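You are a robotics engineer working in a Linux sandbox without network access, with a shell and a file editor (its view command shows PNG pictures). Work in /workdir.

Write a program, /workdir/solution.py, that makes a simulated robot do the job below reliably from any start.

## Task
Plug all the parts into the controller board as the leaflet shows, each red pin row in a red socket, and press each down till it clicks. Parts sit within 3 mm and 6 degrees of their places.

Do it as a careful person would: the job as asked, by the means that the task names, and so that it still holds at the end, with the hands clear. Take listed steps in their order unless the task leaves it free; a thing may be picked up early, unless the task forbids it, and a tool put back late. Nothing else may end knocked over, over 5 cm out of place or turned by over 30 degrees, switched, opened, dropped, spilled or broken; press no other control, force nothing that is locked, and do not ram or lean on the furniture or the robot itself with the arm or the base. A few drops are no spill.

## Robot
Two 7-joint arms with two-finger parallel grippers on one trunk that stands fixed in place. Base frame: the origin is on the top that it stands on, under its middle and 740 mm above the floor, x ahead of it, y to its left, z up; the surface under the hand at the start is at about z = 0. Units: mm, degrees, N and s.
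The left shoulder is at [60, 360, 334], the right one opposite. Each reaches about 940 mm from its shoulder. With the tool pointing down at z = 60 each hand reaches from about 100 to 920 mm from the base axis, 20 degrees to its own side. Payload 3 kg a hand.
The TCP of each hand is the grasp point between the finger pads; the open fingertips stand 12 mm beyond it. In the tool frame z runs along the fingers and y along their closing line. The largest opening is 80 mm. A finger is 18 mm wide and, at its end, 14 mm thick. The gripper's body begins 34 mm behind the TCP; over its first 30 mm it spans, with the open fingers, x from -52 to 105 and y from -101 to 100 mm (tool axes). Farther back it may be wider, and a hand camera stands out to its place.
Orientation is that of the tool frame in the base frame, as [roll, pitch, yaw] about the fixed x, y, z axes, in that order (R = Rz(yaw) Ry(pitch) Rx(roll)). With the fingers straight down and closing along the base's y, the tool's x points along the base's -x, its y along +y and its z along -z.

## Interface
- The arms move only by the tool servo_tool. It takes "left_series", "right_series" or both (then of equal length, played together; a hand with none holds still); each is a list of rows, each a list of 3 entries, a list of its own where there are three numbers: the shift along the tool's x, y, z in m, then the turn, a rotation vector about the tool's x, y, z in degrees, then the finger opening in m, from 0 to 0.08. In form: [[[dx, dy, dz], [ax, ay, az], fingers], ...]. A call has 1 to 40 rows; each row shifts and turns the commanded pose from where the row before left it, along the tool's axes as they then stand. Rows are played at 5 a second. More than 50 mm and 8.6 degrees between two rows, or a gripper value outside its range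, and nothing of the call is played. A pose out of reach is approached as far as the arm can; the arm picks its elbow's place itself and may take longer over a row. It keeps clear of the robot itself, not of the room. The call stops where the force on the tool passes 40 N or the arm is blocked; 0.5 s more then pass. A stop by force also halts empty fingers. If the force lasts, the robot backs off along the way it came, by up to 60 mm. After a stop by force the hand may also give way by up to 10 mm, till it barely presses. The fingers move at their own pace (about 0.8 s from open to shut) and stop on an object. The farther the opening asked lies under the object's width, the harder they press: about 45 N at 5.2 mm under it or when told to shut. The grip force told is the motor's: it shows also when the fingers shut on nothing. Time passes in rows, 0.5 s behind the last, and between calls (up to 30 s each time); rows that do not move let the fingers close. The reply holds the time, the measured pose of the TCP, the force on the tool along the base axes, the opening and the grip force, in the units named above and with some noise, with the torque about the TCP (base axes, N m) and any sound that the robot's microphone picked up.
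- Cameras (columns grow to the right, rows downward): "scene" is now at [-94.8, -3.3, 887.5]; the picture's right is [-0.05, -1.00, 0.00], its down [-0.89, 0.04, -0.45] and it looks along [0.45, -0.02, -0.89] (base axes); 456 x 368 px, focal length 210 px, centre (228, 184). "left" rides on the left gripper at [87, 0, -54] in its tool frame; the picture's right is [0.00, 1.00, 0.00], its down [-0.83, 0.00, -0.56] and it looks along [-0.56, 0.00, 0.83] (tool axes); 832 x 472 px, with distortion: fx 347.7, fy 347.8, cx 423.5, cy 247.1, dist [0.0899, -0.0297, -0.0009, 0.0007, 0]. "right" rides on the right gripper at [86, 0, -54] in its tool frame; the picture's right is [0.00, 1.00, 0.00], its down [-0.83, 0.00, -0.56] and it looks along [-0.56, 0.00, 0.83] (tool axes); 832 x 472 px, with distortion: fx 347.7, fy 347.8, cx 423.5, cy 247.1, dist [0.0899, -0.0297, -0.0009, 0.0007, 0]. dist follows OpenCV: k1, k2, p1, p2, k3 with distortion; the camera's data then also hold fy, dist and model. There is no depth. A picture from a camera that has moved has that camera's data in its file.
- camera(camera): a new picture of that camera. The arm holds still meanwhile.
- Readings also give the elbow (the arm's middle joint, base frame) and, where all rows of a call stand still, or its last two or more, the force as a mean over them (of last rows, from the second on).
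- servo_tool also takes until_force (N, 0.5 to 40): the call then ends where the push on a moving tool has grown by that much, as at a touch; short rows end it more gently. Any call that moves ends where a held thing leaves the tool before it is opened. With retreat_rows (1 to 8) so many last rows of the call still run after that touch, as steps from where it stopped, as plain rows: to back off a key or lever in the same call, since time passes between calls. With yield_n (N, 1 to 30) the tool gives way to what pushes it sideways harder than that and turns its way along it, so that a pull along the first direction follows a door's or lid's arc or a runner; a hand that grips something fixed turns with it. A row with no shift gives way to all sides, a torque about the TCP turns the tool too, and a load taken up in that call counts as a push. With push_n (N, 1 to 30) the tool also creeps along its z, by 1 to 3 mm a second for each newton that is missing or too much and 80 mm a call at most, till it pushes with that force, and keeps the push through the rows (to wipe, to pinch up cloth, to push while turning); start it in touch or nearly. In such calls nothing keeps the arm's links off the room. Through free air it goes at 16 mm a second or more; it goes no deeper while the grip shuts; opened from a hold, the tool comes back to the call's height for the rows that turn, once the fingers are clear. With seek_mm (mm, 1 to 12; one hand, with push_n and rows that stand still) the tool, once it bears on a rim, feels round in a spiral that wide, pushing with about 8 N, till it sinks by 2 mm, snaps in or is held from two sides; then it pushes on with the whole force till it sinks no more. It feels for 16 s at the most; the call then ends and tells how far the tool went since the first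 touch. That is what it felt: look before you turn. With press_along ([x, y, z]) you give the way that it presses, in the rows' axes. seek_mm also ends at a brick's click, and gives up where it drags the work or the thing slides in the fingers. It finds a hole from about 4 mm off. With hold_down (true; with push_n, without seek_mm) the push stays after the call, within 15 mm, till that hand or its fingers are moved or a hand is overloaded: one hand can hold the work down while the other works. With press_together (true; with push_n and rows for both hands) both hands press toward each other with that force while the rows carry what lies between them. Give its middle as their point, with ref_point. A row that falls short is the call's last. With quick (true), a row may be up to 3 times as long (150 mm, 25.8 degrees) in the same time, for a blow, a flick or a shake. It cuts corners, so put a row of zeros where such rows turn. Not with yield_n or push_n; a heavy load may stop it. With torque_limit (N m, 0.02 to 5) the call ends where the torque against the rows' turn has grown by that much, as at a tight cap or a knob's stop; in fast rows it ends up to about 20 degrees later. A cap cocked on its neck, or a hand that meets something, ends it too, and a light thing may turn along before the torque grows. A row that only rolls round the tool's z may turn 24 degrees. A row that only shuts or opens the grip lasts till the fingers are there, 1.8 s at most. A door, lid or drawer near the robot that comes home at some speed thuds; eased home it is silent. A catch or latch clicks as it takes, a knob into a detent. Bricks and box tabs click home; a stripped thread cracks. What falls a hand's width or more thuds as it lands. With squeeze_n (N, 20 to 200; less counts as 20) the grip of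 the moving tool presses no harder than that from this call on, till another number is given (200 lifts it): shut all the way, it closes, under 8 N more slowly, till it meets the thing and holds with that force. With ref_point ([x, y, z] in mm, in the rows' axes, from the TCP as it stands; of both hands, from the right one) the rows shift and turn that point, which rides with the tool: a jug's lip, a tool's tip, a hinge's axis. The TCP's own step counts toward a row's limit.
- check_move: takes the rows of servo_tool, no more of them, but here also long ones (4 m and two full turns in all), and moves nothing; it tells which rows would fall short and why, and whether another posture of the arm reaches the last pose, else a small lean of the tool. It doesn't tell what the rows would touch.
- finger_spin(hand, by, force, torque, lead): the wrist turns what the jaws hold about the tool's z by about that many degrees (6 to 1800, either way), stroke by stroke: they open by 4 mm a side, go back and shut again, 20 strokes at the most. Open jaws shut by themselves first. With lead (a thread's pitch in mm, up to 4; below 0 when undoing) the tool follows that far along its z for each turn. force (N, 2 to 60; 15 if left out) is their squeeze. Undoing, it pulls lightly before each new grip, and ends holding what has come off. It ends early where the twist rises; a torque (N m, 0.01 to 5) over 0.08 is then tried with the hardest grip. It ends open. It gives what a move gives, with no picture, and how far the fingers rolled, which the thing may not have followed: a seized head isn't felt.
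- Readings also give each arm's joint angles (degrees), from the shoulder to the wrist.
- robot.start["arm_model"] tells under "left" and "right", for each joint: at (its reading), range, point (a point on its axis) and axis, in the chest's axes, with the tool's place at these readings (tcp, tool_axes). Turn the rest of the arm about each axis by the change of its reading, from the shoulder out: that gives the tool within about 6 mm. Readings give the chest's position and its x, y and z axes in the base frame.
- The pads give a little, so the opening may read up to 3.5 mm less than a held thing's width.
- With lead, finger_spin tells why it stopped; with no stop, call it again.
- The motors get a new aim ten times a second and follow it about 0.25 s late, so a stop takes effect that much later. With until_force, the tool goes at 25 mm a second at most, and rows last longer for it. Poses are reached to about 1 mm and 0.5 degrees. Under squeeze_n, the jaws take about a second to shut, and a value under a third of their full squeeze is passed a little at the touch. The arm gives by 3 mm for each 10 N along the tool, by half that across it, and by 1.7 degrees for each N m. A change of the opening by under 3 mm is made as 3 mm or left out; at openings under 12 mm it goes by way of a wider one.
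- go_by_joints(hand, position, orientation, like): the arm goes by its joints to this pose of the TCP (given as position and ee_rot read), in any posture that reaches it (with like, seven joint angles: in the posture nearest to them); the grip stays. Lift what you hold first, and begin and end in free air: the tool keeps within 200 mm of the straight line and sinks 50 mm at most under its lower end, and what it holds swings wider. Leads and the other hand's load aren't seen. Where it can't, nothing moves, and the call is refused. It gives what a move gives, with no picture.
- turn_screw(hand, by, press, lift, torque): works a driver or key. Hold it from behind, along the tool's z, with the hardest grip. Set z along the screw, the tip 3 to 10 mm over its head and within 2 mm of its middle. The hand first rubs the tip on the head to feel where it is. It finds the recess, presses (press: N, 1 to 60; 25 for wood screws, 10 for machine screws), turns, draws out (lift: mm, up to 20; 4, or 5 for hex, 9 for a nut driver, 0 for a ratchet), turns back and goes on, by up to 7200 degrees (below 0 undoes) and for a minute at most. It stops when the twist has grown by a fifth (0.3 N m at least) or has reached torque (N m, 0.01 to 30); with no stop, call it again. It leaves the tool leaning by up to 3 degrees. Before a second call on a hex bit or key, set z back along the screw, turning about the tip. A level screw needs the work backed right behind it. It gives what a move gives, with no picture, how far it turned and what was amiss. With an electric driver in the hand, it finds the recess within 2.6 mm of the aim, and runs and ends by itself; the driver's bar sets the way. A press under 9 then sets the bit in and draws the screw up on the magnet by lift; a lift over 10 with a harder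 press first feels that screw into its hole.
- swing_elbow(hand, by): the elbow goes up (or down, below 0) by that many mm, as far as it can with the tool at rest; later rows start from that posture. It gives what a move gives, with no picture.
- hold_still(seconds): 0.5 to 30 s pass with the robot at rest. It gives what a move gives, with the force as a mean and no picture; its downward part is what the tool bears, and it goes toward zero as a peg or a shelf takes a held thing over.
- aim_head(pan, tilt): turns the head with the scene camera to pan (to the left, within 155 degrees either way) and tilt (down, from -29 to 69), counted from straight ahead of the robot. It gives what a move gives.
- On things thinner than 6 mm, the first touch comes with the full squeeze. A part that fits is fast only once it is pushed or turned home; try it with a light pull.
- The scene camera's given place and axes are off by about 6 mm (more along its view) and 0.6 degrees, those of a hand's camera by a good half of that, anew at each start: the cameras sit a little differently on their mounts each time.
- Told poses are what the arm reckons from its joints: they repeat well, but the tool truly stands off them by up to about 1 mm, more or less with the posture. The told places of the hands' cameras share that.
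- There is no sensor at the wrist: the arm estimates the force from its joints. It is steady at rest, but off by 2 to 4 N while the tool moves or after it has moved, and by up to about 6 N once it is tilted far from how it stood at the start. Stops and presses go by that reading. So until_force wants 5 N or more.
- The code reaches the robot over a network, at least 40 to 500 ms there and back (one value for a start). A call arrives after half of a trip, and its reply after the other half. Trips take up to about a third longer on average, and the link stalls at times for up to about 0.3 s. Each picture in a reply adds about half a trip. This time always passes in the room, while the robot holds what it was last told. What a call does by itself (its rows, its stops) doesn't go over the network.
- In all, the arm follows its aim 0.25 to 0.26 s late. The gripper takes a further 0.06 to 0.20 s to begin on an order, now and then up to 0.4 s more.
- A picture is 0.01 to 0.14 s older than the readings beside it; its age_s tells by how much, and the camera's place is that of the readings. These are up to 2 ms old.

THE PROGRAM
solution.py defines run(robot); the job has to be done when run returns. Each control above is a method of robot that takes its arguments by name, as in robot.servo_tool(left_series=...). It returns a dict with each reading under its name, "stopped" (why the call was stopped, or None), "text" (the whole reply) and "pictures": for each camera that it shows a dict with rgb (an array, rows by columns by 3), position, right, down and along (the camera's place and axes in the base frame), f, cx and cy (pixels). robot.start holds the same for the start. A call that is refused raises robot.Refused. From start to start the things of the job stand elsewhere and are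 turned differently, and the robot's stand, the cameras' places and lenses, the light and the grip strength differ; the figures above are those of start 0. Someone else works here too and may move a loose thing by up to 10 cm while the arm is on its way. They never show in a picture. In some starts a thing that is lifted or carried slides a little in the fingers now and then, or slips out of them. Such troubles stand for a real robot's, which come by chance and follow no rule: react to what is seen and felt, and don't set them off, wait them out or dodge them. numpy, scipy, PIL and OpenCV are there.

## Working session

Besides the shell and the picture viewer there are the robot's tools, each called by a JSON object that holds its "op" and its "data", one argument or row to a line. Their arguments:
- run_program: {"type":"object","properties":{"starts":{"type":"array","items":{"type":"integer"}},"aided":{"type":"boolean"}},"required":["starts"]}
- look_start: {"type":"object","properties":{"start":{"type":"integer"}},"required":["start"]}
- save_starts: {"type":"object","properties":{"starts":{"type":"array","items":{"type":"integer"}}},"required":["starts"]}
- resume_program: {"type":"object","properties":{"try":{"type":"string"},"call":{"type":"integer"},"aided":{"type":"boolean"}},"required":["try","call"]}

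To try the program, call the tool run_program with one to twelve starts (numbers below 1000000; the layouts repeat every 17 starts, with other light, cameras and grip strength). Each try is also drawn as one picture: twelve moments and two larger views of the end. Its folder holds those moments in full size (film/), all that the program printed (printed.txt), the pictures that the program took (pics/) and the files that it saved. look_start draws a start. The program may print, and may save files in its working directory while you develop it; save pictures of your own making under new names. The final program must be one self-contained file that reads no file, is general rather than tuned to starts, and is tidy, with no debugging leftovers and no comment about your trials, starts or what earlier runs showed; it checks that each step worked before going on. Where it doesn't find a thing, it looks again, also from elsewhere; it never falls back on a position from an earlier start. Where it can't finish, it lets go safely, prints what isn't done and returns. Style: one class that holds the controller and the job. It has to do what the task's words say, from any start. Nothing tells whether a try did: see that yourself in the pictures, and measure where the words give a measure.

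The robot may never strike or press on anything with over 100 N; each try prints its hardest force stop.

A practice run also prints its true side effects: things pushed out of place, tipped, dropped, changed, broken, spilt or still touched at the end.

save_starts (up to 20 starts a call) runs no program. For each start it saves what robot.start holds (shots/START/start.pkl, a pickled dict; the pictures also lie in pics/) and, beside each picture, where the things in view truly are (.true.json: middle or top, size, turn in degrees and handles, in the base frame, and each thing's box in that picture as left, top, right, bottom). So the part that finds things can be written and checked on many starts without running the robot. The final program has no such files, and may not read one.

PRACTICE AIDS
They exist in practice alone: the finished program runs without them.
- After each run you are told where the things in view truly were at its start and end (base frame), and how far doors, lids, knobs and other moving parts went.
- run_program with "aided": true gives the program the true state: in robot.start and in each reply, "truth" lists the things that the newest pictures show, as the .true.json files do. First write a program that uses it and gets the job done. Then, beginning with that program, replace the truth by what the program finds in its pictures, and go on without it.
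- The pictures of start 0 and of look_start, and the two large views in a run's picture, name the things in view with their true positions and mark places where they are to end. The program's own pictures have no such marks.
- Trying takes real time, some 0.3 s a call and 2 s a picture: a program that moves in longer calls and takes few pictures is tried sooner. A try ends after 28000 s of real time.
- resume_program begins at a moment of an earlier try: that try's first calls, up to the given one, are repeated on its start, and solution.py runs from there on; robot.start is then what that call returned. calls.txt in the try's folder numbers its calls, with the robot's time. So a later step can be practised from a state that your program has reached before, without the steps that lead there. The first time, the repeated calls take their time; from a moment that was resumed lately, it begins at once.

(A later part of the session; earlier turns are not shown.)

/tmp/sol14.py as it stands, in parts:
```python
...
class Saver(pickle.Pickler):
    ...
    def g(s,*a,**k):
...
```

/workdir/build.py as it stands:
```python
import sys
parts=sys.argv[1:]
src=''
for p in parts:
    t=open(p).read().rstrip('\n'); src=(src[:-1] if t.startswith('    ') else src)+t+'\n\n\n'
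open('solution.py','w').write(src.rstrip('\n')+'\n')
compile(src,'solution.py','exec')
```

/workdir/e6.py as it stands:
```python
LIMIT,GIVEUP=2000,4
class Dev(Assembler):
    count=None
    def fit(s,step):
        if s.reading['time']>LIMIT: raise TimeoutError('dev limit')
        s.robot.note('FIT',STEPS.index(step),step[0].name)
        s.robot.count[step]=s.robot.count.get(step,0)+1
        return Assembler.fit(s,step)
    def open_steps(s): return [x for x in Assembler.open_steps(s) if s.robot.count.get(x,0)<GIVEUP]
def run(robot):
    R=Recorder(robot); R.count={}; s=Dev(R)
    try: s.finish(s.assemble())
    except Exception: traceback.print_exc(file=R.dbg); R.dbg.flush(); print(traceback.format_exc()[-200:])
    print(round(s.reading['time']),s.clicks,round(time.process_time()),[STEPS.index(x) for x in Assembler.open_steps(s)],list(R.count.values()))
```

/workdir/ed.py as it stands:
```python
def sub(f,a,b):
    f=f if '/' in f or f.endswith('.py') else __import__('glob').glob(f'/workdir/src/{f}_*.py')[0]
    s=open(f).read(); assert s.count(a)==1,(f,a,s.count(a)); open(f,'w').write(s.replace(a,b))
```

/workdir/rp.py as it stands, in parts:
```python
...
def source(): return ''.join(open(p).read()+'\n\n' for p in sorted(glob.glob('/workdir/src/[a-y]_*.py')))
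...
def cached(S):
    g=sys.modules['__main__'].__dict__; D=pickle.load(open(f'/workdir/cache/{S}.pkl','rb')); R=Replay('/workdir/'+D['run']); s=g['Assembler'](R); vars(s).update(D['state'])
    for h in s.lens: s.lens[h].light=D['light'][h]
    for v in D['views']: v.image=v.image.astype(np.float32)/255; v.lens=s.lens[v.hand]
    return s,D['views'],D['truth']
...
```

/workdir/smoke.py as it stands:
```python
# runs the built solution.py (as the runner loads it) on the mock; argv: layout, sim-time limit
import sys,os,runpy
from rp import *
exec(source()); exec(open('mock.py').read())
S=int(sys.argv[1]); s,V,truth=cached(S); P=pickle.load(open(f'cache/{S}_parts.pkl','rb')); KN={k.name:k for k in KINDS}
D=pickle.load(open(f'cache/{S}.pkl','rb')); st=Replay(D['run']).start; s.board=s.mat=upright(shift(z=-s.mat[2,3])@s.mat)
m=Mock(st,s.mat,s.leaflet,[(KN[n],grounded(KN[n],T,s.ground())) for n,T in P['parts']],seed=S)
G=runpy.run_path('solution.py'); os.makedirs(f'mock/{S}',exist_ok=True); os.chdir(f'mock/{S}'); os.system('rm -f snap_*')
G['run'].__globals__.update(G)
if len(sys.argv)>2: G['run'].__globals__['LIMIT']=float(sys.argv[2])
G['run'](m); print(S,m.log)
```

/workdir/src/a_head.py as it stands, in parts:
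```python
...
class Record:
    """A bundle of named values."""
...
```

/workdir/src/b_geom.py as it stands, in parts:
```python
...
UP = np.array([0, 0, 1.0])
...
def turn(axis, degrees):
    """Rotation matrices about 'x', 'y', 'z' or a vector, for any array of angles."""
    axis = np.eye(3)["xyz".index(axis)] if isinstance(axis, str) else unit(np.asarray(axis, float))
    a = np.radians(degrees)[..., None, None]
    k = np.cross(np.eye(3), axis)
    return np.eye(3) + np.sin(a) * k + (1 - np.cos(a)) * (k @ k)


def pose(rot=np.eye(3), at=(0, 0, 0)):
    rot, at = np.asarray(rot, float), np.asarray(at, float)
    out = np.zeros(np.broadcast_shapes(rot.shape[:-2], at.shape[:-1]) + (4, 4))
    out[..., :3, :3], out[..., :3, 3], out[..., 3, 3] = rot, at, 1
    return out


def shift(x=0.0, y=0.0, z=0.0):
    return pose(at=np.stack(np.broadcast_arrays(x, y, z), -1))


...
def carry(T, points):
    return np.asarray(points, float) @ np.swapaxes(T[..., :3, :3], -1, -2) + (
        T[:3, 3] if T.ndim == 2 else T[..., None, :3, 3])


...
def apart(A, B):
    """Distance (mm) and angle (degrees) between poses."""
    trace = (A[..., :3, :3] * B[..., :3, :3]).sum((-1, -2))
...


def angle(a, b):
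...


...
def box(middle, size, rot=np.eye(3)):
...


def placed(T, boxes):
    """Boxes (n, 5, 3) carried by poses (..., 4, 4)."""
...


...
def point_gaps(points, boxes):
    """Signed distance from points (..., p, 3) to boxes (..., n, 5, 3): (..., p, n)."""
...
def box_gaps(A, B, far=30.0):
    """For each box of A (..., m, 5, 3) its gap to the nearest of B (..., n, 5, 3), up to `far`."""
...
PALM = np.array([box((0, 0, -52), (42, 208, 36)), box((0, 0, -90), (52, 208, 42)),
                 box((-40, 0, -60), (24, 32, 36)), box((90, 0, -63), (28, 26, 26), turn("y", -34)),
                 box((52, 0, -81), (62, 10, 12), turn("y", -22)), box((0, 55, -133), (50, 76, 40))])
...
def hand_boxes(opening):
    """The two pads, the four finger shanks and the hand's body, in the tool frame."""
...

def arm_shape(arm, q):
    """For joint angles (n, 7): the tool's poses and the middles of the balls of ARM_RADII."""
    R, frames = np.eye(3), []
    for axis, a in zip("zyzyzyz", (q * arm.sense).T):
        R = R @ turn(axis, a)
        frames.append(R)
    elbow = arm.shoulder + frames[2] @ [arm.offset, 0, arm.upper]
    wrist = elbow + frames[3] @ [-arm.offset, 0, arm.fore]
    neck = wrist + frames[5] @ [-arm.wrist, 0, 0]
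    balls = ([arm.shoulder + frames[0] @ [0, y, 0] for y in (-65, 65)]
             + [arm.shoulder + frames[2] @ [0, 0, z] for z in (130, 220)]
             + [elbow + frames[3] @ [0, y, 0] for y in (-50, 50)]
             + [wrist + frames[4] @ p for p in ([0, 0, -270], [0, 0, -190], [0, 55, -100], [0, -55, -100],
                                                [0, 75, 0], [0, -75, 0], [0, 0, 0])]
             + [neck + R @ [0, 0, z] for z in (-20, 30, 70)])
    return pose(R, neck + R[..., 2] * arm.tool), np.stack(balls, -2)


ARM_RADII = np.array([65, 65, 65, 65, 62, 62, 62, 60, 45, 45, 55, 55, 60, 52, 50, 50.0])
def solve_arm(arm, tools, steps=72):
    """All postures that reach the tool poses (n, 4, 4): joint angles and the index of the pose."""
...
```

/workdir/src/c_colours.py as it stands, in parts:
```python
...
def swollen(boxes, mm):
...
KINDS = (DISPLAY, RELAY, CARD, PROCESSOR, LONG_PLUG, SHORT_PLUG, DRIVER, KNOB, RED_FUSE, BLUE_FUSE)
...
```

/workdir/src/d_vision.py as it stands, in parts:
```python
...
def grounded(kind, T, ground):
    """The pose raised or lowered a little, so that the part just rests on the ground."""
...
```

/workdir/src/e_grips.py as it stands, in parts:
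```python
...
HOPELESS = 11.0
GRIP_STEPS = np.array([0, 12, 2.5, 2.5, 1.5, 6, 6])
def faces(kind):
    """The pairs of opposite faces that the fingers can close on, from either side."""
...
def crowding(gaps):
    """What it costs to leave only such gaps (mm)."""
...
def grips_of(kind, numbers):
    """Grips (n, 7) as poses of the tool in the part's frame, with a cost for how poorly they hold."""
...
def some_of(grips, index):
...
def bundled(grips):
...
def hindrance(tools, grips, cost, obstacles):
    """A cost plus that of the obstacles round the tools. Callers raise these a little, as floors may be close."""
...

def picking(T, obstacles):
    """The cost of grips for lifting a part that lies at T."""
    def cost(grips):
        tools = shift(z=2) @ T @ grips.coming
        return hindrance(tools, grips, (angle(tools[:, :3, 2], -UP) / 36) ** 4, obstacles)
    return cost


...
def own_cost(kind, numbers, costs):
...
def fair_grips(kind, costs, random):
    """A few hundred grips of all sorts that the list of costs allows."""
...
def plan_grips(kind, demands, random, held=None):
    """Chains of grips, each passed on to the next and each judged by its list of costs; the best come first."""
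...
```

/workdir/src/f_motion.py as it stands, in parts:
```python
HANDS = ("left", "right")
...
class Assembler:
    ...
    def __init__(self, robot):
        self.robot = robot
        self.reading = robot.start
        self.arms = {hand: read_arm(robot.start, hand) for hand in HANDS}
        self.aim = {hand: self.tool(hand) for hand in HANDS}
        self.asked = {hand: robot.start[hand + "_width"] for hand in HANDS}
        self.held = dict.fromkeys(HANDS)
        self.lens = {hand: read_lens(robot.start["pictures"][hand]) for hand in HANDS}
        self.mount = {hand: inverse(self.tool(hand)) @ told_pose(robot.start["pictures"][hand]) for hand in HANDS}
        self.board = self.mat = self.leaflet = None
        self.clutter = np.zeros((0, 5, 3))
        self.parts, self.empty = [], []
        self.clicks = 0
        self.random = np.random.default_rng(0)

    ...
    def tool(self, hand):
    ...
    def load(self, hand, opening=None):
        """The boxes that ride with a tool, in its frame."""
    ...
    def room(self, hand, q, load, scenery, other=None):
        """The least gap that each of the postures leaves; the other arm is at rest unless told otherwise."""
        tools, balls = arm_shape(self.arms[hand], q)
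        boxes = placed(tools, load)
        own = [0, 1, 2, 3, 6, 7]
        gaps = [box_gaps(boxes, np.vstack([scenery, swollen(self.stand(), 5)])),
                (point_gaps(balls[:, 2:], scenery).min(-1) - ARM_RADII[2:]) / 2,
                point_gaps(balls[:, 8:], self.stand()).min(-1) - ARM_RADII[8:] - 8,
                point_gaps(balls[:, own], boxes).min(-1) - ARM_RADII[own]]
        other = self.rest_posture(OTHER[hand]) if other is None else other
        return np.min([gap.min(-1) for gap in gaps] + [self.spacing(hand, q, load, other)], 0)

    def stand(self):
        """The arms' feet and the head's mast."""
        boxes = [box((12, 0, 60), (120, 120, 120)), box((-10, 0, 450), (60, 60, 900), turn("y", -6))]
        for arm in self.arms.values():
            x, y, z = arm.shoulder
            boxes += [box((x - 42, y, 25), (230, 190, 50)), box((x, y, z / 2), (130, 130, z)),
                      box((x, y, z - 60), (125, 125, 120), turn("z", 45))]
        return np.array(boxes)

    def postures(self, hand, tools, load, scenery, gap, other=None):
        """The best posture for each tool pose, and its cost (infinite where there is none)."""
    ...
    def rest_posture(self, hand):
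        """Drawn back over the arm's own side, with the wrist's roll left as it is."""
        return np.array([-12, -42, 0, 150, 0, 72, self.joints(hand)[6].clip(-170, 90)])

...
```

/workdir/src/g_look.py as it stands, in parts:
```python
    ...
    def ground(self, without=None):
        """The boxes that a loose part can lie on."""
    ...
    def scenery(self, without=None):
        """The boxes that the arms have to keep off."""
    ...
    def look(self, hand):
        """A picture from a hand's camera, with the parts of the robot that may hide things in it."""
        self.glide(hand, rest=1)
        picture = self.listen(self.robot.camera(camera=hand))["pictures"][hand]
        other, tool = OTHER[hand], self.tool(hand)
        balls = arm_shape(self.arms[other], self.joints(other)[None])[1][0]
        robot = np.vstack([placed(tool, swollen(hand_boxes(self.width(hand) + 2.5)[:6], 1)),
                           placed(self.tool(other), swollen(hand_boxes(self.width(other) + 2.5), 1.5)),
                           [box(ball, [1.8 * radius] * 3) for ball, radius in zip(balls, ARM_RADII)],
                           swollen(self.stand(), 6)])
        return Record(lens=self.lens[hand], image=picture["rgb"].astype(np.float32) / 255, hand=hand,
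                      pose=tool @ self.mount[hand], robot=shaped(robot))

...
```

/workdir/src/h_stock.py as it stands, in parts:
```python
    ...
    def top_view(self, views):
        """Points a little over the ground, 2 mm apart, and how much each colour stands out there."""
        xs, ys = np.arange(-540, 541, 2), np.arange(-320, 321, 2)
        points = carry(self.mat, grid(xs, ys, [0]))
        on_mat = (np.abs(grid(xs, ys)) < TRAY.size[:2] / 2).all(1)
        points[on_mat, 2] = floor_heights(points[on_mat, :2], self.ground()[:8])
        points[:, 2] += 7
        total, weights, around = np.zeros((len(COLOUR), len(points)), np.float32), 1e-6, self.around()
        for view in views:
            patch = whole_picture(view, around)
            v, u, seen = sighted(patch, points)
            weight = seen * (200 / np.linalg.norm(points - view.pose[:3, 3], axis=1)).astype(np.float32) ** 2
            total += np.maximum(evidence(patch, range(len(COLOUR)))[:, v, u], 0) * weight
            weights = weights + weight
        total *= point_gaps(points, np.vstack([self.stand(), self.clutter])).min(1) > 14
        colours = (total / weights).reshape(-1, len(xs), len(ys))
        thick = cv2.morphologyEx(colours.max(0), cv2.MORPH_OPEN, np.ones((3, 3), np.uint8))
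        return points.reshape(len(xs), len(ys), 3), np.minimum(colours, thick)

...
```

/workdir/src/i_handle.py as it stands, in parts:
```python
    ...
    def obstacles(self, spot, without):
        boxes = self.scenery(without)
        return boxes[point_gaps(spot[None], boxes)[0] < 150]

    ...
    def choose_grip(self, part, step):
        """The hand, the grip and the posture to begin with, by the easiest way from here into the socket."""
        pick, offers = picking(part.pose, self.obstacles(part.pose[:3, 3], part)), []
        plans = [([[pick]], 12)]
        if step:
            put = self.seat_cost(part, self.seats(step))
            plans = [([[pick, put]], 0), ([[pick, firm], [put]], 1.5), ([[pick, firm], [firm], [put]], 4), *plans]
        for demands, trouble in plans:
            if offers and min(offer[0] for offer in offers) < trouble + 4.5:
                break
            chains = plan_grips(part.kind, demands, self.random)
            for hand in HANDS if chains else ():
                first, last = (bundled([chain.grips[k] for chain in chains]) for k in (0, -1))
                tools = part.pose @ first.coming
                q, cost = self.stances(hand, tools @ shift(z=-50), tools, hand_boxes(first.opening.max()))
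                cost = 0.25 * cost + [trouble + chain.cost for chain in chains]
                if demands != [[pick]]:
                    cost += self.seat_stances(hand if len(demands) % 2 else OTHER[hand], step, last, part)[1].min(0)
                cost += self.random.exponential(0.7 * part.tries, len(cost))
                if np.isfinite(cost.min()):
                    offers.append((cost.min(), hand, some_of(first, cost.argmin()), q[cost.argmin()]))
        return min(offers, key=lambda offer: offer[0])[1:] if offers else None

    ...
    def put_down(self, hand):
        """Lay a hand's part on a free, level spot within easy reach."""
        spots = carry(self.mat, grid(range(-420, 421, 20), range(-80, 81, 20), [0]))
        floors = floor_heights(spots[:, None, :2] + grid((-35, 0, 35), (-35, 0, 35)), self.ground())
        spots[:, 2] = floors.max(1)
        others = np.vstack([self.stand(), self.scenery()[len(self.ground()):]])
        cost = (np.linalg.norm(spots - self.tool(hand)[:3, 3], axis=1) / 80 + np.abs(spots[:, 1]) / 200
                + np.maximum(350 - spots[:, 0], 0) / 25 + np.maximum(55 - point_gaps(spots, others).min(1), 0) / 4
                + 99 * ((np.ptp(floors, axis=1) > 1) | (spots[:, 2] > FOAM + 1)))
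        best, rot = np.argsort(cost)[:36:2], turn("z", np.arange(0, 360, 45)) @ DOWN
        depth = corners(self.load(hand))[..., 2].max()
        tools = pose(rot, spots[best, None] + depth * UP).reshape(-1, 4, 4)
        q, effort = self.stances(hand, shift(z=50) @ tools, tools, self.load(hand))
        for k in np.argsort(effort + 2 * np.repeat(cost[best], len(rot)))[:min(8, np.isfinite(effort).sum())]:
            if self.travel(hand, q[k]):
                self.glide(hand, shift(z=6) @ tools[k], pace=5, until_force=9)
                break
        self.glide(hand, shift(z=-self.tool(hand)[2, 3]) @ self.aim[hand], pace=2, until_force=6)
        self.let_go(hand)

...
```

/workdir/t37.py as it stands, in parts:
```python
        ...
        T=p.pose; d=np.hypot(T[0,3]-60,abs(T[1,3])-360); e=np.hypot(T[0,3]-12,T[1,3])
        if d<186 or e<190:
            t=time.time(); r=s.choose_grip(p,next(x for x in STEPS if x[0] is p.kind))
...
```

```bash
cd /workdir && grep -n "stand()" src/*.py | cut -c1-150 && cat > /tmp/p3.py <<'E'
from ed import sub
sub('f','''    def stand(self):
        """The arms' feet and the head's mast."""
        boxes = [box((12, 0, 60), (120, 120, 120)), box((-10, 0, 450), (60, 60, 900), turn("y", -6))]
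        for arm in self.arms.values():
            x, y, z = arm.shoulder
            boxes += [box((x - 42, y, 25), (230, 190, 50)), box((x, y, z / 2), (130, 130, z)),
                      box((x, y, z - 60), (125, 125, 120), turn("z", 45))]
        return np.array(boxes)

''','')
sub('f','''        self.aim = {hand: self.tool(hand) for hand in HANDS}
''','''        self.stand, self.barred = stand_boxes(self.arms, 68, 73), stand_boxes(self.arms, 105, 40)
        self.aim = {hand: self.tool(hand) for hand in HANDS}
''')
sub('b','''def arm_shape(arm, q):''','''def stand_boxes(arms, radius, toe):
    """The head's mast, and the arms' columns of that radius on feet that reach `toe` ahead of them."""
    boxes = [box((12, 0, 60), (120, 120, 120)), box((-10, 0, 450), (60, 60, 900), turn("y", -6))]
    for x, y, z in [arm.shoulder for arm in arms.values()]:
        boxes.append(box((x + (toe - 157) / 2, y, 25), (toe + 157, 190, 50)))
        boxes += [box((x, y, z / 2), (2 * radius, 0.54 * radius, z), turn("z", a)) for a in range(0, 180, 30)]
    return np.array(boxes)


def arm_shape(arm, q):''')
sub('f','np.vstack([scenery, swollen(self.stand(), 5)])','np.vstack([scenery, self.barred])')
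sub('f','point_gaps(balls[:, 8:], self.stand()).min(-1) - ARM_RADII[8:] - 8','point_gaps(balls[:, 8:], self.stand).min(-1) - ARM_RADII[8:]')
sub('f','[-12, -42, 0, 150, 0, 72, self','[-12, -45, 0, 125, 0, 85, self')
sub('f','"""Drawn back over','"""Drawn up and back over')
sub('g','swollen(self.stand(), 6)','swollen(self.stand, 6)')
sub('h','np.vstack([self.stand(), self.clutter])','np.vstack([self.stand, self.clutter])')
sub('i','np.vstack([self.stand(), self.scenery()','np.vstack([self.barred, self.scenery()')
sub('i','boxes = self.scenery(without)\n','boxes = np.vstack([self.scenery(without), swollen(self.barred, 3)])\n')
sub('i','pick, offers = picking(part.pose, self.obstacles(part.pose[:3, 3], part)), []','''columns = np.array([arm.shoulder[:2] for arm in self.arms.values()])
        pick, offers = picking(part.pose, self.obstacles(part.pose[:3, 3], part), columns), []''')
sub('e','''def picking(T, obstacles):
    """The cost of grips for lifting a part that lies at T."""
    def cost(grips):
        tools = shift(z=2) @ T @ grips.coming
        return hindrance(tools, grips, (angle(tools[:, :3, 2], -UP) / 36) ** 4, obstacles)
''','''def picking(T, obstacles, columns):
    """The cost of grips for lifting a part that lies at T, with the wrist well away from the arms' columns."""
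    def cost(grips):
        tools = shift(z=2) @ T @ grips.coming
        room = np.linalg.norm(carry(tools, [-210 * UP])[..., :2] - columns, axis=-1).min(1)
        strain = (angle(tools[:, :3, 2], -UP) / 36) ** 4 + (np.maximum(240 - room, 0) / 45) ** 2
        return hindrance(tools, grips, strain, obstacles)
''')
E
PYTHONPATH=. python3 /tmp/p3.py; python3 - <<'E'
s=open('/workdir/rp.py').read()
s=s.replace("    for h in s.lens: s.lens[h].light=D['light'][h]\n","    for h in s.lens: s.lens[h].light=D['light'][h]\n")
open('/workdir/rp.py','w').write(s)
E
export OMP_NUM_THREADS=1 OPENBLAS_NUM_THREADS=1; sed -i 's/d<186 or e<190/d<202 or e<190/' t37.py; (python3 t37.py 0 > /tmp/o0 & python3 t37.py 1 > /tmp/o1; wait); sort /tmp/o0 /tmp/o1
```

```text
src/f_motion.py:110:        gaps = [box_gaps(boxes, np.vstack([scenery, swollen(self.stand(), 5)])),
src/f_motion.py:112:                point_gaps(balls[:, 8:], self.stand()).min(-1) - ARM_RADII[8:] - 8,
src/g_look.py:52:                           swollen(self.stand(), 6)])
src/h_stock.py:22:        total *= point_gaps(points, np.vstack([self.stand(), self.clutter])).min(1) > 14
src/i_handle.py:196:        others = np.vstack([self.stand(), self.scenery()[len(self.ground()):]])
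18 short terminal plug [ 155. -184.    7.] 199 ('left', '[x15/26 a100 sk0 c1.0]', [-0.14, -0.11, -0.98], [55.0, 28.0, 21.0, 130.0, -1.0, 19.0, -65.0]) 3
18 stepper driver [244. 357.  10.] 184 ('right', '[y12/19 a33 sk2 c2.5]', [-0.29, 0.52, -0.8], [61.0, 45.0, 12.0, 99.0, 59.0, 25.0, 90.0]) 7
20 short terminal plug [ 211. -279.   17.] 171 ('left', '[x15/28 a56 sk12 c2.6]', [0.01, -0.56, -0.83], [24.0, 50.0, 43.0, 114.0, -108.0, 9.0, -125.0]) 8
21 display [247. 361.  20.] 187 ('right', '[x65/72 a7 sk0 c1.6]', [-0.13, -0.0, -0.99], [38.0, 75.0, 63.0, 68.0, -57.0, 71.0, -85.0]) 0
21 long terminal plug [ 169. -190.   16.] 201 ('left', '[y13/25 a116 sk2 c0.9]', [-0.43, 0.06, -0.9], [59.0, 32.0, 13.0, 114.0, 23.0, 48.0, 45.0]) 3
22 short terminal plug [ 103. -205.    7.] 161 ('left', '[x15/27 a106 sk0 c1.0]', [0.09, -0.26, -0.96], [36.0, 38.0, 44.0, 128.0, -80.0, 26.0, 75.0]) 3
23 display [197. 213.  20.] 200 ('right', '[x65/74 a2 sk0 c1.0]', [-0.04, 0.01, -1.0], [64.0, 29.0, 12.0, 118.0, -6.0, 34.0, 80.0]) 0
23 short terminal plug [ 138. -239.    8.] 144 ('left', '[y13/27 a119 sk2 c1.5]', [-0.13, -0.47, -0.87], [26.0, 48.0, 45.0, 122.0, -95.0, 10.0, 40.0]) 2
24 short terminal plug [ 242. -279.    7.] 199 ('left', '[x15/23 a89 sk1 c1.2]', [-0.02, 0.0, -1.0], [57.0, 43.0, 18.0, 97.0, -17.0, 43.0, 65.0]) 3
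25 short terminal plug [ 152. -246.    7.] 146 ('left', '[x15/26 a133 sk7 c1.9]', [-0.67, -0.05, -0.74], [59.0, 40.0, 11.0, 106.0, 48.0, 52.0, 40.0]) 8
25 stepper driver [180. 287.   9.] 140 None 2
26 display [247. 363.  20.] 187 ('right', '[x65/71 a10 sk0 c1.6]', [-0.17, 0.0, -0.99], [41.0, 71.0, 54.0, 66.0, -45.0, 68.0, -90.0]) 6
26 long terminal plug [183. -26.  14.] 356 ('left', '[x30/42 a173 sk0 c0.6]', [-0.11, 0.03, -0.99], [48.0, 13.0, 21.0, 152.0, 1.0, 20.0, 50.0]) 3
26 short terminal plug [ 150. -203.    7.] 181 ('left', '[z20/31 a90 sk0 c1.6]', [-0.18, -0.2, -0.96], [54.0, 29.0, 24.0, 130.0, 7.0, 14.0, -65.0]) 2
26 stepper driver [191. 464.  10.] 167 ('left', '[x15/26 a138 sk0 c1.0]', [-0.34, -0.42, -0.84], [-34.0, 1.0, -9.0, 169.0, 7.0, 43.0, -0.0]) 2
27 display [196. 262.  20.] 168 ('right', '[x65/72 a11 sk0 c1.7]', [-0.2, -0.02, -0.98], [47.0, 41.0, 30.0, 103.0, -12.0, 45.0, -100.0]) 0
27 long terminal plug [ 111. -236.   15.] 134 ('left', '[z20/35 a90 sk14 c2.1]', [-0.3, -0.33, -0.89], [33.0, 42.0, 38.0, 126.0, -76.0, 2.0, 15.0]) 2
27 stepper driver [215. 381.   9.] 156 ('left', '[y20/34 a125 sk24 c2.1]', [-0.11, -0.34, -0.93], [-17.0, 23.0, -15.0, 153.0, -153.0, -29.0, -10.0]) 2
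28 short terminal plug [ 190. -257.    8.] 165 ('left', '[y13/25 a73 sk2 c1.2]', [-0.04, -0.29, -0.96], [58.0, 33.0, 17.0, 124.0, -17.0, 9.0, -10.0]) 3
29 processor [154. 282.   9.] 121 None 2
29 short terminal plug [ 157. -190.    7.] 195 ('left', '[x15/30 a70 sk0 c1.1]', [0.15, -0.3, -0.94], [55.0, 29.0, 18.0, 130.0, -76.0, 11.0, -100.0]) 4
30 short terminal plug [ 230. -303.    7.] 179 ('left', '[x15/30 a67 sk10 c2.3]', [-0.25, 0.3, -0.92], [65.0, 68.0, 12.0, 49.0, 1.0, 84.0, 30.0]) 8
31 knob [ 245. -352.   19.] 185 ('left', '[x19/32 a11 sk0 c0.5]', [-0.18, 0.0, -0.98], [43.0, 65.0, 47.0, 71.0, -36.0, 63.0, -95.0]) 0
31 short terminal plug [ 167. -508.    7.] 182 ('right', '[x15/26 a124 sk0 c1.2]', [-0.01, 0.56, -0.83], [-64.0, 4.0, -2.0, 167.0, 19.0, 43.0, 5.0]) 3
32 short terminal plug [ 108. -187.    7.] 178 ('left', '[x15/27 a126 sk1 c1.8]', [-0.57, -0.15, -0.81], [52.0, 32.0, 22.0, 123.0, 44.0, 37.0, 50.0]) 3
33 display [195. 218.  11.] 195 ('right', '[x65/73 a71 sk0 c2.1]', [-0.46, 0.0, -0.89], [51.0, 37.0, 20.0, 108.0, 18.0, 48.0, 55.0]) 6
33 short terminal plug [ 246. -287.    7.] 199 ('left', '[y13/23 a74 sk0 c1.5]', [-0.28, -0.02, -0.96], [60.0, 45.0, 11.0, 92.0, 10.0, 49.0, 65.0]) 3
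34 stepper driver [240. 356.   9.] 180 ('left', '[y20/33 a61 sk8 c2.0]', [-0.27, -0.64, -0.72], [8.0, 7.0, -33.0, 166.0, 40.0, 52.0, -5.0]) 6
```

```bash
cd /workdir && cat > t35.py <<'E'
from rp import *
exec(source())
np.set_printoptions(suppress=True,linewidth=200,precision=1)
KN={k.name:k for k in KINDS}
def desc(g): return f"[{'xyz'[np.abs(g.tool[:3,1]).argmax()]}{g.width:.0f}/{g.opening:.0f} a{angle(g.tool[:3,2],-UP):.0f} sk{apart(g.tool,g.coming)[1]:.0f} c{g.cost:.1f}]"
for S,x0 in ((25,180),(29,154),(27,215)):
    s,V,truth=cached(S); P=pickle.load(open(f'cache/{S}_parts.pkl','rb')); s.clicks=0
    s.parts=[Record(kind=KN[n],pose=grounded(KN[n],T,s.ground()),lead=0,grip=None,hold=None,step=None,clicked=False,tries=0) for n,T in P['parts']]
    for h in HANDS: s.reading={**s.reading,h+'_joint angles':s.rest_posture(h).tolist()}
    part=[p for p in s.parts if abs(p.pose[0,3]-x0)<1.5][0]; print(S,part.pose.round(2))
    columns = np.array([arm.shoulder[:2] for arm in s.arms.values()])
    pick=picking(part.pose,s.obstacles(part.pose[:3,3],part),columns)
    nums=fair_grips(part.kind,[pick],s.random); print(None if nums is None else own_cost(part.kind,nums,[pick])[1].min())
    chains=plan_grips(part.kind,[[pick]],s.random)
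    if not chains: continue
    first=bundled([c.grips[0] for c in chains]); tools=part.pose@first.coming
    for hand in HANDS:
      arm=s.arms[hand]
      for t,c in zip(tools,chains):
        q,i=solve_arm(arm,(t@shift(z=-50))[None])
        q2,i=solve_arm(arm,t[None])
        r=s.room(hand,q,hand_boxes(30),s.scenery()) if len(q) else [np.nan]
        r2=s.room(hand,q2,PALM[-1:],s.scenery()) if len(q2) else [np.nan]
        print(hand,desc(c.grips[0]),t[:3,2].round(2).tolist(),t[:3,0].round(2).tolist(),round(c.cost,1),len(q),len(q2),np.max(r).round(),np.max(r2).round())
E
python3 t35.py
```

```text
25 [[  0.2   0.7   0.7 180.2]
 [  0.2  -0.7   0.7 287.4]
 [  1.    0.   -0.2   8.6]
 [  0.    0.    0.    1. ]]
12.625762956700708
29 [[ -0.3   0.    1.  153.7]
 [ -1.   -0.   -0.2 282.2]
 [  0.   -1.    0.    9.1]
 [  0.    0.    0.    1. ]]
None
27 [[  0.1   0.9  -0.3 215.2]
 [  0.2  -0.3  -0.9 380.8]
 [ -1.    0.   -0.2   8.8]
 [  0.    0.    0.    1. ]]
3.7060384292652664
left [y20/38 a130 sk26 c2.4] [-0.27, -0.36, -0.89] [0.63, 0.64, -0.45] 2.9 0 22 nan 30.0
left [y20/38 a132 sk26 c2.4] [-0.29, -0.39, -0.87] [0.62, 0.62, -0.48] 3.1 0 17 nan 30.0
left [y20/38 a137 sk23 c2.1] [-0.37, -0.44, -0.82] [-0.54, -0.62, 0.57] 3.3 22 14 26.0 30.0
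left [y20/45 a143 sk19 c2.1] [-0.34, -0.53, -0.77] [-0.49, -0.6, 0.63] 3.8 41 20 28.0 30.0
right [y20/38 a130 sk26 c2.4] [-0.27, -0.36, -0.89] [0.63, 0.64, -0.45] 2.9 0 0 nan nan
right [y20/38 a132 sk26 c2.4] [-0.29, -0.39, -0.87] [0.62, 0.62, -0.48] 3.1 0 0 nan nan
right [y20/38 a137 sk23 c2.1] [-0.37, -0.44, -0.82] [-0.54, -0.62, 0.57] 3.3 0 0 nan nan
right [y20/45 a143 sk19 c2.1] [-0.34, -0.53, -0.77] [-0.49, -0.6, 0.63] 3.8 0 0 nan nan
```

```bash
cd /workdir && cat > t40.py <<'E'
from rp import *
exec(source())
np.set_printoptions(suppress=True,linewidth=200,precision=1)
KN={k.name:k for k in KINDS}
def desc(g): return f"[{'xyz'[np.abs(g.tool[:3,1]).argmax()]}{g.width:.0f}/{g.opening:.0f} a{angle(g.tool[:3,2],-UP):.0f} sk{apart(g.tool,g.coming)[1]:.0f} c{g.cost:.1f}]"
for S,x0 in ((25,180),(29,154)):
    s,V,truth=cached(S); P=pickle.load(open(f'cache/{S}_parts.pkl','rb')); s.clicks=0
    s.parts=[Record(kind=KN[n],pose=grounded(KN[n],T,s.ground()),lead=0,grip=None,hold=None,step=None,clicked=False,tries=0) for n,T in P['parts']]
    for h in HANDS: s.reading={**s.reading,h+'_joint angles':s.rest_posture(h).tolist()}
    part=[p for p in s.parts if abs(p.pose[0,3]-x0)<1.5][0]; kind=part.kind; random=s.random
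    columns = np.array([arm.shoulder[:2] for arm in s.arms.values()]); obs=s.obstacles(part.pose[:3,3],part)
    pick=picking(part.pose,obs,columns)
    for f in range(len(faces(kind)[0])):
        face=np.full(3000,f)
        place = random.uniform(-1, 1, (len(face), 2)) * np.minimum(faces(kind)[2][face] + 4, (14, 99))
        skews = random.uniform(-1, 1, (len(face), 2)) * (15, 45) 
        air = random.uniform(3, 6, len(face)) + np.abs(skews[:, 1]) / 10
        N = np.column_stack([face, random.uniform(-180, 180, len(face)), place, air, skews])
        for it in range(14):
            c=own_cost(kind,N,[pick])[1]; N=N[np.argsort(c)[:40]]
            if it<13: N=np.vstack([N,random.choice(N,600)+random.normal(size=(600,7))*GRIP_STEPS*(random.random((600,7))<.4)])
        g=some_of(grips_of(kind,N[:1]),0); t=part.pose@g.coming
        B=placed(shift(z=2)@t,g.boxes)
        print(S,desc(g),N[0].round().tolist(),'tot%.1f'%c.min(),t[:3,2].round(2).tolist(),t[:3,0].round(2).tolist(),'gap bar %.1f sc %.1f'%(box_gaps(B,s.barred).min(),box_gaps(B,s.scenery(part)).min()))
E
python3 t40.py
```

```text
25 [x15/30 a111 sk27 c2.1] [0.0, -111.0, -10.0, -1.0, 7.0, -0.0, -27.0] tot33.0 [-0.39, 0.92, -0.09] [-0.89, -0.4, -0.23] gap bar 15.6 sc -93.1
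25 [x15/25 a148 sk25 c22.6] [1.0, 148.0, 6.0, -1.0, 5.0, -13.0, -21.0] tot33.0 [0.19, 0.88, -0.43] [0.97, -0.11, 0.2] gap bar -12.4 sc -68.1
25 [x9/32 a18 sk28 c3.1] [2.0, -18.0, 5.0, 0.0, 11.0, 19.0, 20.0] tot33.0 [-0.89, -0.45, -0.1] [0.38, -0.83, 0.4] gap bar 24.2 sc -91.8
25 [x9/24 a103 sk25 c12.1] [3.0, 103.0, -3.0, -9.0, 8.0, -10.0, -23.0] tot33.0 [-0.54, 0.81, -0.23] [0.8, 0.58, 0.15] gap bar 30.0 sc -88.5
25 [y20/33 a175 sk27 c17.2] [4.0, 175.0, -6.0, -2.0, 6.0, -3.0, 27.0] tot33.0 [0.73, 0.6, -0.32] [0.5, -0.15, 0.85] gap bar -56.7 sc -32.4
25 [y20/38 a60 sk30 c3.8] [5.0, -60.0, 4.0, 8.0, 9.0, -20.0, 23.0] tot7.8 [-0.72, -0.2, -0.67] [-0.66, -0.13, 0.74] gap bar 5.1 sc 2.2
25 [y12/24 a90 sk17 c31.1] [6.0, 90.0, 8.0, -4.0, 6.0, 2.0, 17.0] tot33.0 [-0.2, -0.14, -0.97] [0.88, 0.42, -0.24] gap bar -29.7 sc -4.3
25 [y12/15 a111 sk6 c25.1] [7.0, -111.0, 1.0, -6.0, 1.0, 6.0, -1.0] tot33.0 [0.16, 0.0, -0.99] [-0.71, -0.69, -0.12] gap bar -61.2 sc 0.3
25 [z22/38 a90 sk30 c3.7] [8.0, -5.0, -1.0, 7.0, 8.0, -7.0, 29.0] tot33.0 [-0.6, 0.79, -0.11] [0.49, 0.47, 0.73] gap bar 15.1 sc -74.0
25 [z22/40 a90 sk20 c2.9] [9.0, 69.0, 4.0, 1.0, 9.0, 8.0, -19.0] tot4.0 [-0.31, 0.19, -0.93] [0.79, -0.5, -0.37] gap bar 5.4 sc 2.1
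29 [x44/56 a118 sk22 c6.2] [0.0, 118.0, 7.0, -4.0, 6.0, -13.0, -18.0] tot33.0 [0.41, -0.35, -0.84] [0.91, 0.07, 0.42] gap bar -78.0 sc -14.2
29 [x44/58 a4 sk40 c3.7] [1.0, -4.0, 1.0, 7.0, 7.0, -7.0, 40.0] tot33.0 [-0.93, 0.36, -0.11] [0.15, 0.62, 0.77] gap bar 8.3 sc -75.7
29 [x38/50 a94 sk34 c23.6] [2.0, 94.0, 12.0, -2.0, 6.0, -1.0, 34.0] tot33.0 [0.09, -0.05, -0.99] [0.65, -0.76, 0.1] gap bar -42.3 sc -3.4
29 [x38/53 a58 sk29 c32.4] [3.0, -58.0, -0.0, 5.0, 7.0, 2.0, -29.0] tot33.0 [-0.49, 0.09, -0.87] [-0.85, -0.28, 0.45] gap bar -32.4 sc -1.9
29 [x41/56 a91 sk44 c25.6] [4.0, 91.0, 1.0, -2.0, 8.0, -0.0, -44.0] tot33.0 [0.05, -0.02, -1.0] [0.87, 0.49, 0.03] gap bar -60.5 sc 8.6
29 [x41/61 a101 sk38 c24.2] [5.0, -101.0, -7.0, -3.0, 10.0, -8.0, 37.0] tot33.0 [0.26, 0.07, -0.96] [-0.62, 0.78, -0.11] gap bar -46.5 sc -7.9
29 [y18/33 a50 sk16 c1.2] [6.0, -50.0, 9.0, 5.0, 7.0, -3.0, -16.0] tot33.0 [-0.81, -0.58, -0.08] [-0.58, 0.78, 0.24] gap bar -13.8 sc -92.4
29 [y18/26 a65 sk6 c1.3] [7.0, -65.0, 3.0, 0.0, 4.0, 3.0, -5.0] tot33.0 [-0.18, 0.98, -0.08] [-0.98, -0.18, -0.12] gap bar 7.7 sc -91.8
29 [y11/30 a2 sk18 c16.8] [8.0, 2.0, 1.0, 3.0, 10.0, -15.0, 9.0] tot33.0 [-0.91, 0.28, -0.3] [0.33, 0.93, -0.15] gap bar 7.4 sc -77.3
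29 [y11/26 a8 sk12 c13.5] [9.0, 8.0, 13.0, 1.0, 8.0, 12.0, 3.0] tot33.0 [-0.96, 0.11, -0.25] [-0.13, -0.99, 0.06] gap bar 13.3 sc -80.5
29 [z13/25 a90 sk15 c11.2] [10.0, -102.0, -0.0, -0.0, 6.0, 9.0, 12.0] tot33.0 [0.1, 0.97, -0.21] [0.22, 0.19, 0.96] gap bar -6.8 sc -31.9
29 [z13/23 a90 sk9 c11.0] [11.0, 102.0, -3.0, -3.0, 5.0, 9.0, 1.0] tot33.0 [0.41, 0.89, -0.21] [-0.04, -0.21, -0.98] gap bar -31.8 sc -84.2
```

```bash
cd /workdir && PYTHONPATH=. python3 - <<'E'
from ed import sub
sub('e','''    cost[hopeful] += crowding(box_gaps(boxes, obstacles, 7).min(-1))
    return cost
''','''    cost[hopeful] += crowding(box_gaps(boxes, obstacles, 7).min(-1))
    return cost + 1000 * ~hopeful
''')
E
export OMP_NUM_THREADS=1 OPENBLAS_NUM_THREADS=1; python3 t40.py | awk '{for(i=1;i<=NF;i++) if($i ~ /^tot/ && substr($i,4)+0<25) print}' > /tmp/o0 & python3 t35.py > /tmp/o1; wait; cat /tmp/o0 /tmp/o1
```

```text
25 [x15/39 a48 sk87 c15.2] [0.0, -48.0, -2.0, 6.0, 12.0, 56.0, 69.0] tot21.4 [-0.69, -0.09, -0.71] [-0.69, -0.2, 0.7] gap bar 4.9 sc 1.1
25 [x15/38 a116 sk76 c13.2] [1.0, 116.0, 2.0, -2.0, 12.0, -64.0, 43.0] tot13.8 [-0.3, 0.26, -0.92] [0.82, -0.43, -0.38] gap bar 6.2 sc 3.2
25 [y20/38 a83 sk37 c3.8] [4.0, 83.0, 2.0, -2.0, 9.0, 15.0, 34.0] tot4.4 [-0.44, -0.05, -0.9] [0.89, 0.1, -0.44] gap bar 6.8 sc 3.1
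25 [y20/39 a68 sk32 c3.5] [5.0, -68.0, -0.0, 3.0, 9.0, -23.0, 22.0] tot6.2 [-0.67, -0.09, -0.74] [-0.72, -0.2, 0.67] gap bar 5.7 sc 2.1
25 [y12/45 a87 sk40 c5.8] [6.0, 87.0, 0.0, -5.0, 17.0, 13.0, 38.0] tot6.9 [-0.36, -0.03, -0.93] [0.93, 0.06, -0.37] gap bar 5.1 sc 2.8
25 [y12/35 a55 sk24 c13.1] [7.0, -55.0, 4.0, 3.0, 12.0, -13.0, 20.0] tot17.9 [-0.69, -0.35, -0.63] [-0.63, -0.14, 0.76] gap bar 5.1 sc 2.0
25 [z22/35 a90 sk12 c5.1] [8.0, -51.0, 1.0, 4.0, 7.0, -8.0, 9.0] tot21.5 [-0.46, 0.41, -0.78] [-0.3, 0.76, 0.58] gap bar 1.8 sc -2.0
25 [z22/39 a90 sk20 c2.9] [9.0, 68.0, 3.0, 2.0, 8.0, 8.0, -18.0] tot4.0 [-0.32, 0.2, -0.93] [0.78, -0.5, -0.38] gap bar 5.1 sc 2.0
29 [z13/26 a90 sk14 c4.6] [10.0, -130.0, 14.0, -3.0, 6.0, 13.0, -6.0] tot23.5 [0.0, 0.77, -0.64] [0.04, 0.64, 0.77] gap bar 1.0 sc -1.4
29 [z13/34 a90 sk26 c4.2] [11.0, 149.0, -18.0, -7.0, 10.0, -15.0, -21.0] tot14.3 [-0.09, 0.53, -0.84] [0.16, -0.82, -0.54] gap bar 2.1 sc -0.9
25 [[  0.2   0.7   0.7 180.2]
 [  0.2  -0.7   0.7 287.4]
 [  1.    0.   -0.2   8.6]
 [  0.    0.    0.    1. ]]
5.738637685623505
29 [[ -0.3   0.    1.  153.7]
 [ -1.   -0.   -0.2 282.2]
 [  0.   -1.    0.    9.1]
 [  0.    0.    0.    1. ]]
None
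27 [[  0.1   0.9  -0.3 215.2]
 [  0.2  -0.3  -0.9 380.8]
 [ -1.    0.   -0.2   8.8]
 [  0.    0.    0.    1. ]]
3.933225936353954
left [y20/36 a123 sk26 c2.2] [-0.25, -0.25, -0.94] [0.65, 0.68, -0.35] 2.7 12 33 26.0 30.0
left [y20/35 a124 sk27 c2.2] [-0.25, -0.27, -0.93] [0.65, 0.66, -0.36] 2.8 9 30 25.0 30.0
left [y20/35 a135 sk23 c2.1] [-0.36, -0.4, -0.84] [-0.53, -0.65, 0.54] 3.0 18 8 27.0 30.0
left [y20/35 a139 sk22 c2.1] [-0.4, -0.45, -0.8] [-0.5, -0.63, 0.6] 3.4 35 22 30.0 30.0
left [z22/33 a90 sk12 c2.8] [-0.3, 0.13, -0.95] [0.91, -0.25, -0.32] 7.0 16 38 24.0 30.0
right [y20/36 a123 sk26 c2.2] [-0.25, -0.25, -0.94] [0.65, 0.68, -0.35] 2.7 0 0 nan nan
right [y20/35 a124 sk27 c2.2] [-0.25, -0.27, -0.93] [0.65, 0.66, -0.36] 2.8 0 0 nan nan
right [y20/35 a135 sk23 c2.1] [-0.36, -0.4, -0.84] [-0.53, -0.65, 0.54] 3.0 0 0 nan nan
right [y20/35 a139 sk22 c2.1] [-0.4, -0.45, -0.8] [-0.5, -0.63, 0.6] 3.4 0 0 nan nan
right [z22/33 a90 sk12 c2.8] [-0.3, 0.13, -0.95] [0.91, -0.25, -0.32] 7.0 19 19 24.0 30.0
```

```bash
cd /workdir && PYTHONPATH=. python3 - <<'E'
from ed import sub
sub('b','''(2 * radius, 0.54 * radius, z), turn("z", a)) for a in range(0, 180, 30)]''','''(2 * radius, 0.35 * radius, z), turn("z", a)) for a in range(0, 180, 20)]''')
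sub('f','stand_boxes(self.arms, 105, 40)','stand_boxes(self.arms, 102, 40)')
sub('i','swollen(self.barred, 3)','self.barred')
sub('e','''    for more in (1500, 1500, 0):
        cost = own_cost(kind, numbers, costs)[1]
        numbers = numbers[np.argsort(cost)[:max((cost < cost.min() + 4).sum(), 60)]]
        steps = random.normal(size=(more, 7)) * GRIP_STEPS * 1.3 * (random.random((more, 7)) < 0.4)
        numbers = np.vstack([random.permutation(numbers)[:500], random.choice(numbers, more) + steps])
    return numbers if cost.min() < 1.5 * HOPELESS else None
''','''    for k in range(12):
        cost = own_cost(kind, numbers, costs)[1]
        numbers, cost = numbers[np.argsort(cost)], np.sort(cost)
        keep = cost < max(cost[0] + 4, cost[40])
        if k > 1 and (cost[0] < 5 or cost[0] > 100 or k == 11):
            return random.permutation(numbers[keep])[:500] if cost[0] < 1.5 * HOPELESS else None
        for f in np.unique(numbers[:, 0]):
            keep[np.nonzero((numbers[:, 0] == f) & (cost < cost[0] + 100))[0][:8]] = True
        numbers = random.permutation(numbers[keep])[:500]
        steps = random.normal(size=(1500, 7)) * GRIP_STEPS * 1.3 * (random.random((1500, 7)) < 0.4)
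        numbers = np.vstack([numbers, random.choice(numbers, len(steps)) + steps])
''')
E
export OMP_NUM_THREADS=1 OPENBLAS_NUM_THREADS=1; python3 t40.py | awk '{for(i=1;i<=NF;i++) if($i ~ /^tot/ && substr($i,4)+0<15) print}' > /tmp/o0 & python3 t35.py > /tmp/o1; wait; cat /tmp/o0; grep -v '^ \[' /tmp/o1
```

```text
25 [x15/35 a128 sk72 c11.3] [1.0, 128.0, 5.0, -2.0, 10.0, -60.0, 42.0] tot12.6 [-0.21, 0.34, -0.92] [0.73, -0.57, -0.37] gap bar 2.7 sc 2.1
25 [y20/37 a81 sk32 c3.0] [4.0, 81.0, 2.0, -1.0, 8.0, 14.0, 29.0] tot3.7 [-0.44, -0.09, -0.89] [0.88, 0.18, -0.45] gap bar 3.1 sc 3.1
25 [y20/38 a71 sk28 c2.9] [5.0, -71.0, -0.0, 1.0, 9.0, -17.0, 22.0] tot4.4 [-0.58, -0.14, -0.8] [-0.76, -0.23, 0.6] gap bar 3.3 sc 3.5
25 [y12/46 a90 sk41 c5.7] [6.0, 90.0, -0.0, -6.0, 17.0, 13.0, 39.0] tot6.4 [-0.33, -0.01, -0.95] [0.94, 0.04, -0.33] gap bar 6.2 sc 3.1
25 [z22/34 a90 sk11 c3.5] [8.0, -52.0, -0.0, 4.0, 6.0, -10.0, 4.0] tot14.0 [-0.43, 0.42, -0.8] [-0.37, 0.72, 0.58] gap bar -0.6 sc -0.9
25 [z22/36 a90 sk15 c2.8] [9.0, 68.0, 3.0, 3.0, 7.0, 11.0, -11.0] tot3.4 [-0.29, 0.24, -0.93] [0.7, -0.61, -0.37] gap bar 4.2 sc 3.0
29 [x44/57 a62 sk13 c5.1] [0.0, 62.0, -1.0, -5.0, 7.0, 4.0, -13.0] tot6.3 [-0.4, 0.17, -0.9] [0.91, -0.01, -0.41] gap bar 2.0 sc 2.1
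29 [z13/25 a90 sk12 c4.7] [10.0, -130.0, 12.0, -0.0, 6.0, 10.0, -6.0] tot9.3 [0.05, 0.77, -0.64] [0.03, 0.64, 0.77] gap bar 2.0 sc 2.9
29 [z13/29 a90 sk22 c3.5] [11.0, 150.0, -12.0, -3.0, 8.0, -14.0, -18.0] tot5.0 [-0.07, 0.52, -0.85] [0.1, -0.84, -0.52] gap bar 2.1 sc 2.5
25 [[  0.2   0.7   0.7 180.2]
4.917278750100823
left [z22/40 a90 sk21 c3.0] [-0.32, 0.18, -0.93] [0.8, -0.48, -0.36] 3.7 8 28 24.0 30.0
left [y20/34 a61 sk24 c2.5] [-0.66, -0.27, -0.7] [-0.67, -0.2, 0.71] 5.9 45 33 20.0 28.0
right [z22/40 a90 sk21 c3.0] [-0.32, 0.18, -0.93] [0.8, -0.48, -0.36] 3.7 29 30 24.0 30.0
right [y20/34 a61 sk24 c2.5] [-0.66, -0.27, -0.7] [-0.67, -0.2, 0.71] 5.9 14 17 20.0 28.0
29 [[ -0.3   0.    1.  153.7]
5.835852185718144
left [z13/31 a90 sk22 c3.2] [-0.06, 0.54, -0.84] [0.1, -0.83, -0.54] 4.8 2 11 25.0 30.0
right [z13/31 a90 sk22 c3.2] [-0.06, 0.54, -0.84] [0.1, -0.83, -0.54] 4.8 116 112 25.0 30.0
27 [[  0.1   0.9  -0.3 215.2]
3.325052383427775
left [y20/35 a128 sk19 c1.8] [-0.26, -0.32, -0.91] [0.55, 0.73, -0.41] 2.2 0 26 nan 30.0
left [y20/33 a124 sk21 c2.0] [-0.26, -0.27, -0.93] [-0.57, -0.74, 0.37] 2.4 7 27 13.0 30.0
left [y20/40 a134 sk21 c1.9] [-0.28, -0.42, -0.86] [0.56, 0.66, -0.5] 2.6 0 15 nan 30.0
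left [y20/34 a134 sk19 c1.8] [-0.3, -0.41, -0.86] [-0.51, -0.69, 0.51] 2.6 4 21 23.0 30.0
right [y20/35 a128 sk19 c1.8] [-0.26, -0.32, -0.91] [0.55, 0.73, -0.41] 2.2 0 0 nan nan
right [y20/33 a124 sk21 c2.0] [-0.26, -0.27, -0.93] [-0.57, -0.74, 0.37] 2.4 0 0 nan nan
right [y20/40 a134 sk21 c1.9] [-0.28, -0.42, -0.86] [0.56, 0.66, -0.5] 2.6 0 0 nan nan
right [y20/34 a134 sk19 c1.8] [-0.3, -0.41, -0.86] [-0.51, -0.69, 0.51] 2.6 0 0 nan nan
```

```bash
cd /workdir && export OMP_NUM_THREADS=1 OPENBLAS_NUM_THREADS=1; python3 build.py src/[a-y]_*.py dev.py e6.py && (timeout 560 python3 smoke.py 25 2000 > /tmp/s18.txt 2>&1 & timeout 560 python3 smoke.py 29 2000 > /tmp/s23.txt 2>&1; wait); for f in /tmp/s18.txt /tmp/s23.txt; do sed "s/('snap'[^)]*)[^)]*),* *//g" $f | tail -c 600; done; grep -h "SETBACK" mock/25/dbg.txt mock/29/dbg.txt | cut -c1-120
```

```text
All parts are plugged in.
1039 14 335 [] [1, 2, 1, 1, 1, 1, 1, 1, 1, 1, 1, 1, 1, 1]
25 []
All parts are plugged in.
995 13 402 [5] [1, 1, 1, 1, 1, 4, 1, 1, 1, 1, 1, 1, 1, 1]
29 []
 111  152.8   fit SETBACK it has to be laid down where the fingers have more room
 280  372.3    locate SETBACK it is nowhere to be seen
 280  372.3   fit SETBACK it is nowhere to be seen
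 304  395.5    locate SETBACK it is nowhere to be seen
 304  395.5   fit SETBACK it is nowhere to be seen
 328  418.7    locate SETBACK it is nowhere to be seen
 328  418.7   fit SETBACK it is nowhere to be seen
 392  492.3    locate SETBACK it is nowhere to be seen
 392  492.3   fit SETBACK it is nowhere to be seen
```

```bash
cd /workdir && awk '/FIT 5/{c++} c==1' mock/29/dbg.txt | cut -c1-170 | head -20; grep -n "look_at" mock/29/dbg.txt | head
```

```text
 255  346.2 FIT 5 processor
 255  346.2     look_at left [154.9, 281.8, 9.5] 170 -77.70 62 40 -> None (0.0)
 255  346.2     look_at left [154.9, 281.8, 9.5] 170 9.97 62 40 -> None (0.0)
 255  346.2     look_at left [154.9, 281.8, 9.5] 170 -132.66 62 40 -> None (0.0)
 255  346.2     look_at right [154.9, 281.8, 9.5] 170 60.53 62 40 -> None (0.2)
 255  346.2     look_at right [154.9, 281.8, 9.5] 170 -24.37 62 40 -> None (0.2)
 262  354.8      take_stock [view view] -> None (3.4)
 262  354.8     forget processor [154.9, 281.8, 9.5] -> None (3.9)
 262  354.8    inspect processor <[154.1, 282.1, 9.6] z[0.97, -0.25, 0.04] y-105> lead0 False (4)
 262  354.8     look_at left [154.9, 282.2, 9.0] 170 -70.13 62 40 -> None (0.0)
 262  354.8     look_at left [154.9, 282.2, 9.0] 170 19.15 62 40 -> None (0.0)
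 262  354.8     look_at left [154.9, 282.2, 9.0] 170 -130.55 62 40 -> None (0.0)
 262  354.8     look_at right [154.9, 282.2, 9.0] 170 75.12 62 40 -> None (0.2)
 262  354.8     look_at right [154.9, 282.2, 9.0] 170 -18.27 62 40 -> None (0.2)
 268  360.6      take_stock [view view] -> None (3.2)
 268  360.6     forget processor [154.9, 282.2, 9.0] -> None (3.6)
 268  360.6    inspect processor <[154.1, 282.4, 9.0] z[0.97, -0.25, 0.04] y-105> lead0 False (4)
 268  360.6     look_at left [154.9, 282.2, 9.0] 170 -71.25 62 40 -> None (0.0)
 268  360.6     look_at left [154.9, 282.2, 9.0] 170 8.23 62 40 -> None (0.0)
 268  360.6     look_at left [154.9, 282.2, 9.0] 170 -154.51 62 40 -> None (0.0)
114: 255  346.2     look_at left [154.9, 281.8, 9.5] 170 -77.70 62 40 -> None (0.0)
115: 255  346.2     look_at left [154.9, 281.8, 9.5] 170 9.97 62 40 -> None (0.0)
116: 255  346.2     look_at left [154.9, 281.8, 9.5] 170 -132.66 62 40 -> None (0.0)
117: 255  346.2     look_at right [154.9, 281.8, 9.5] 170 60.53 62 40 -> None (0.2)
118: 255  346.2     look_at right [154.9, 281.8, 9.5] 170 -24.37 62 40 -> None (0.2)
122: 262  354.8     look_at left [154.9, 282.2, 9.0] 170 -70.13 62 40 -> None (0.0)
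123: 262  354.8     look_at left [154.9, 282.2, 9.0] 170 19.15 62 40 -> None (0.0)
124: 262  354.8     look_at left [154.9, 282.2, 9.0] 170 -130.55 62 40 -> None (0.0)
125: 262  354.8     look_at right [154.9, 282.2, 9.0] 170 75.12 62 40 -> None (0.2)
126: 262  354.8     look_at right [154.9, 282.2, 9.0] 170 -18.27 62 40 -> None (0.2)
```

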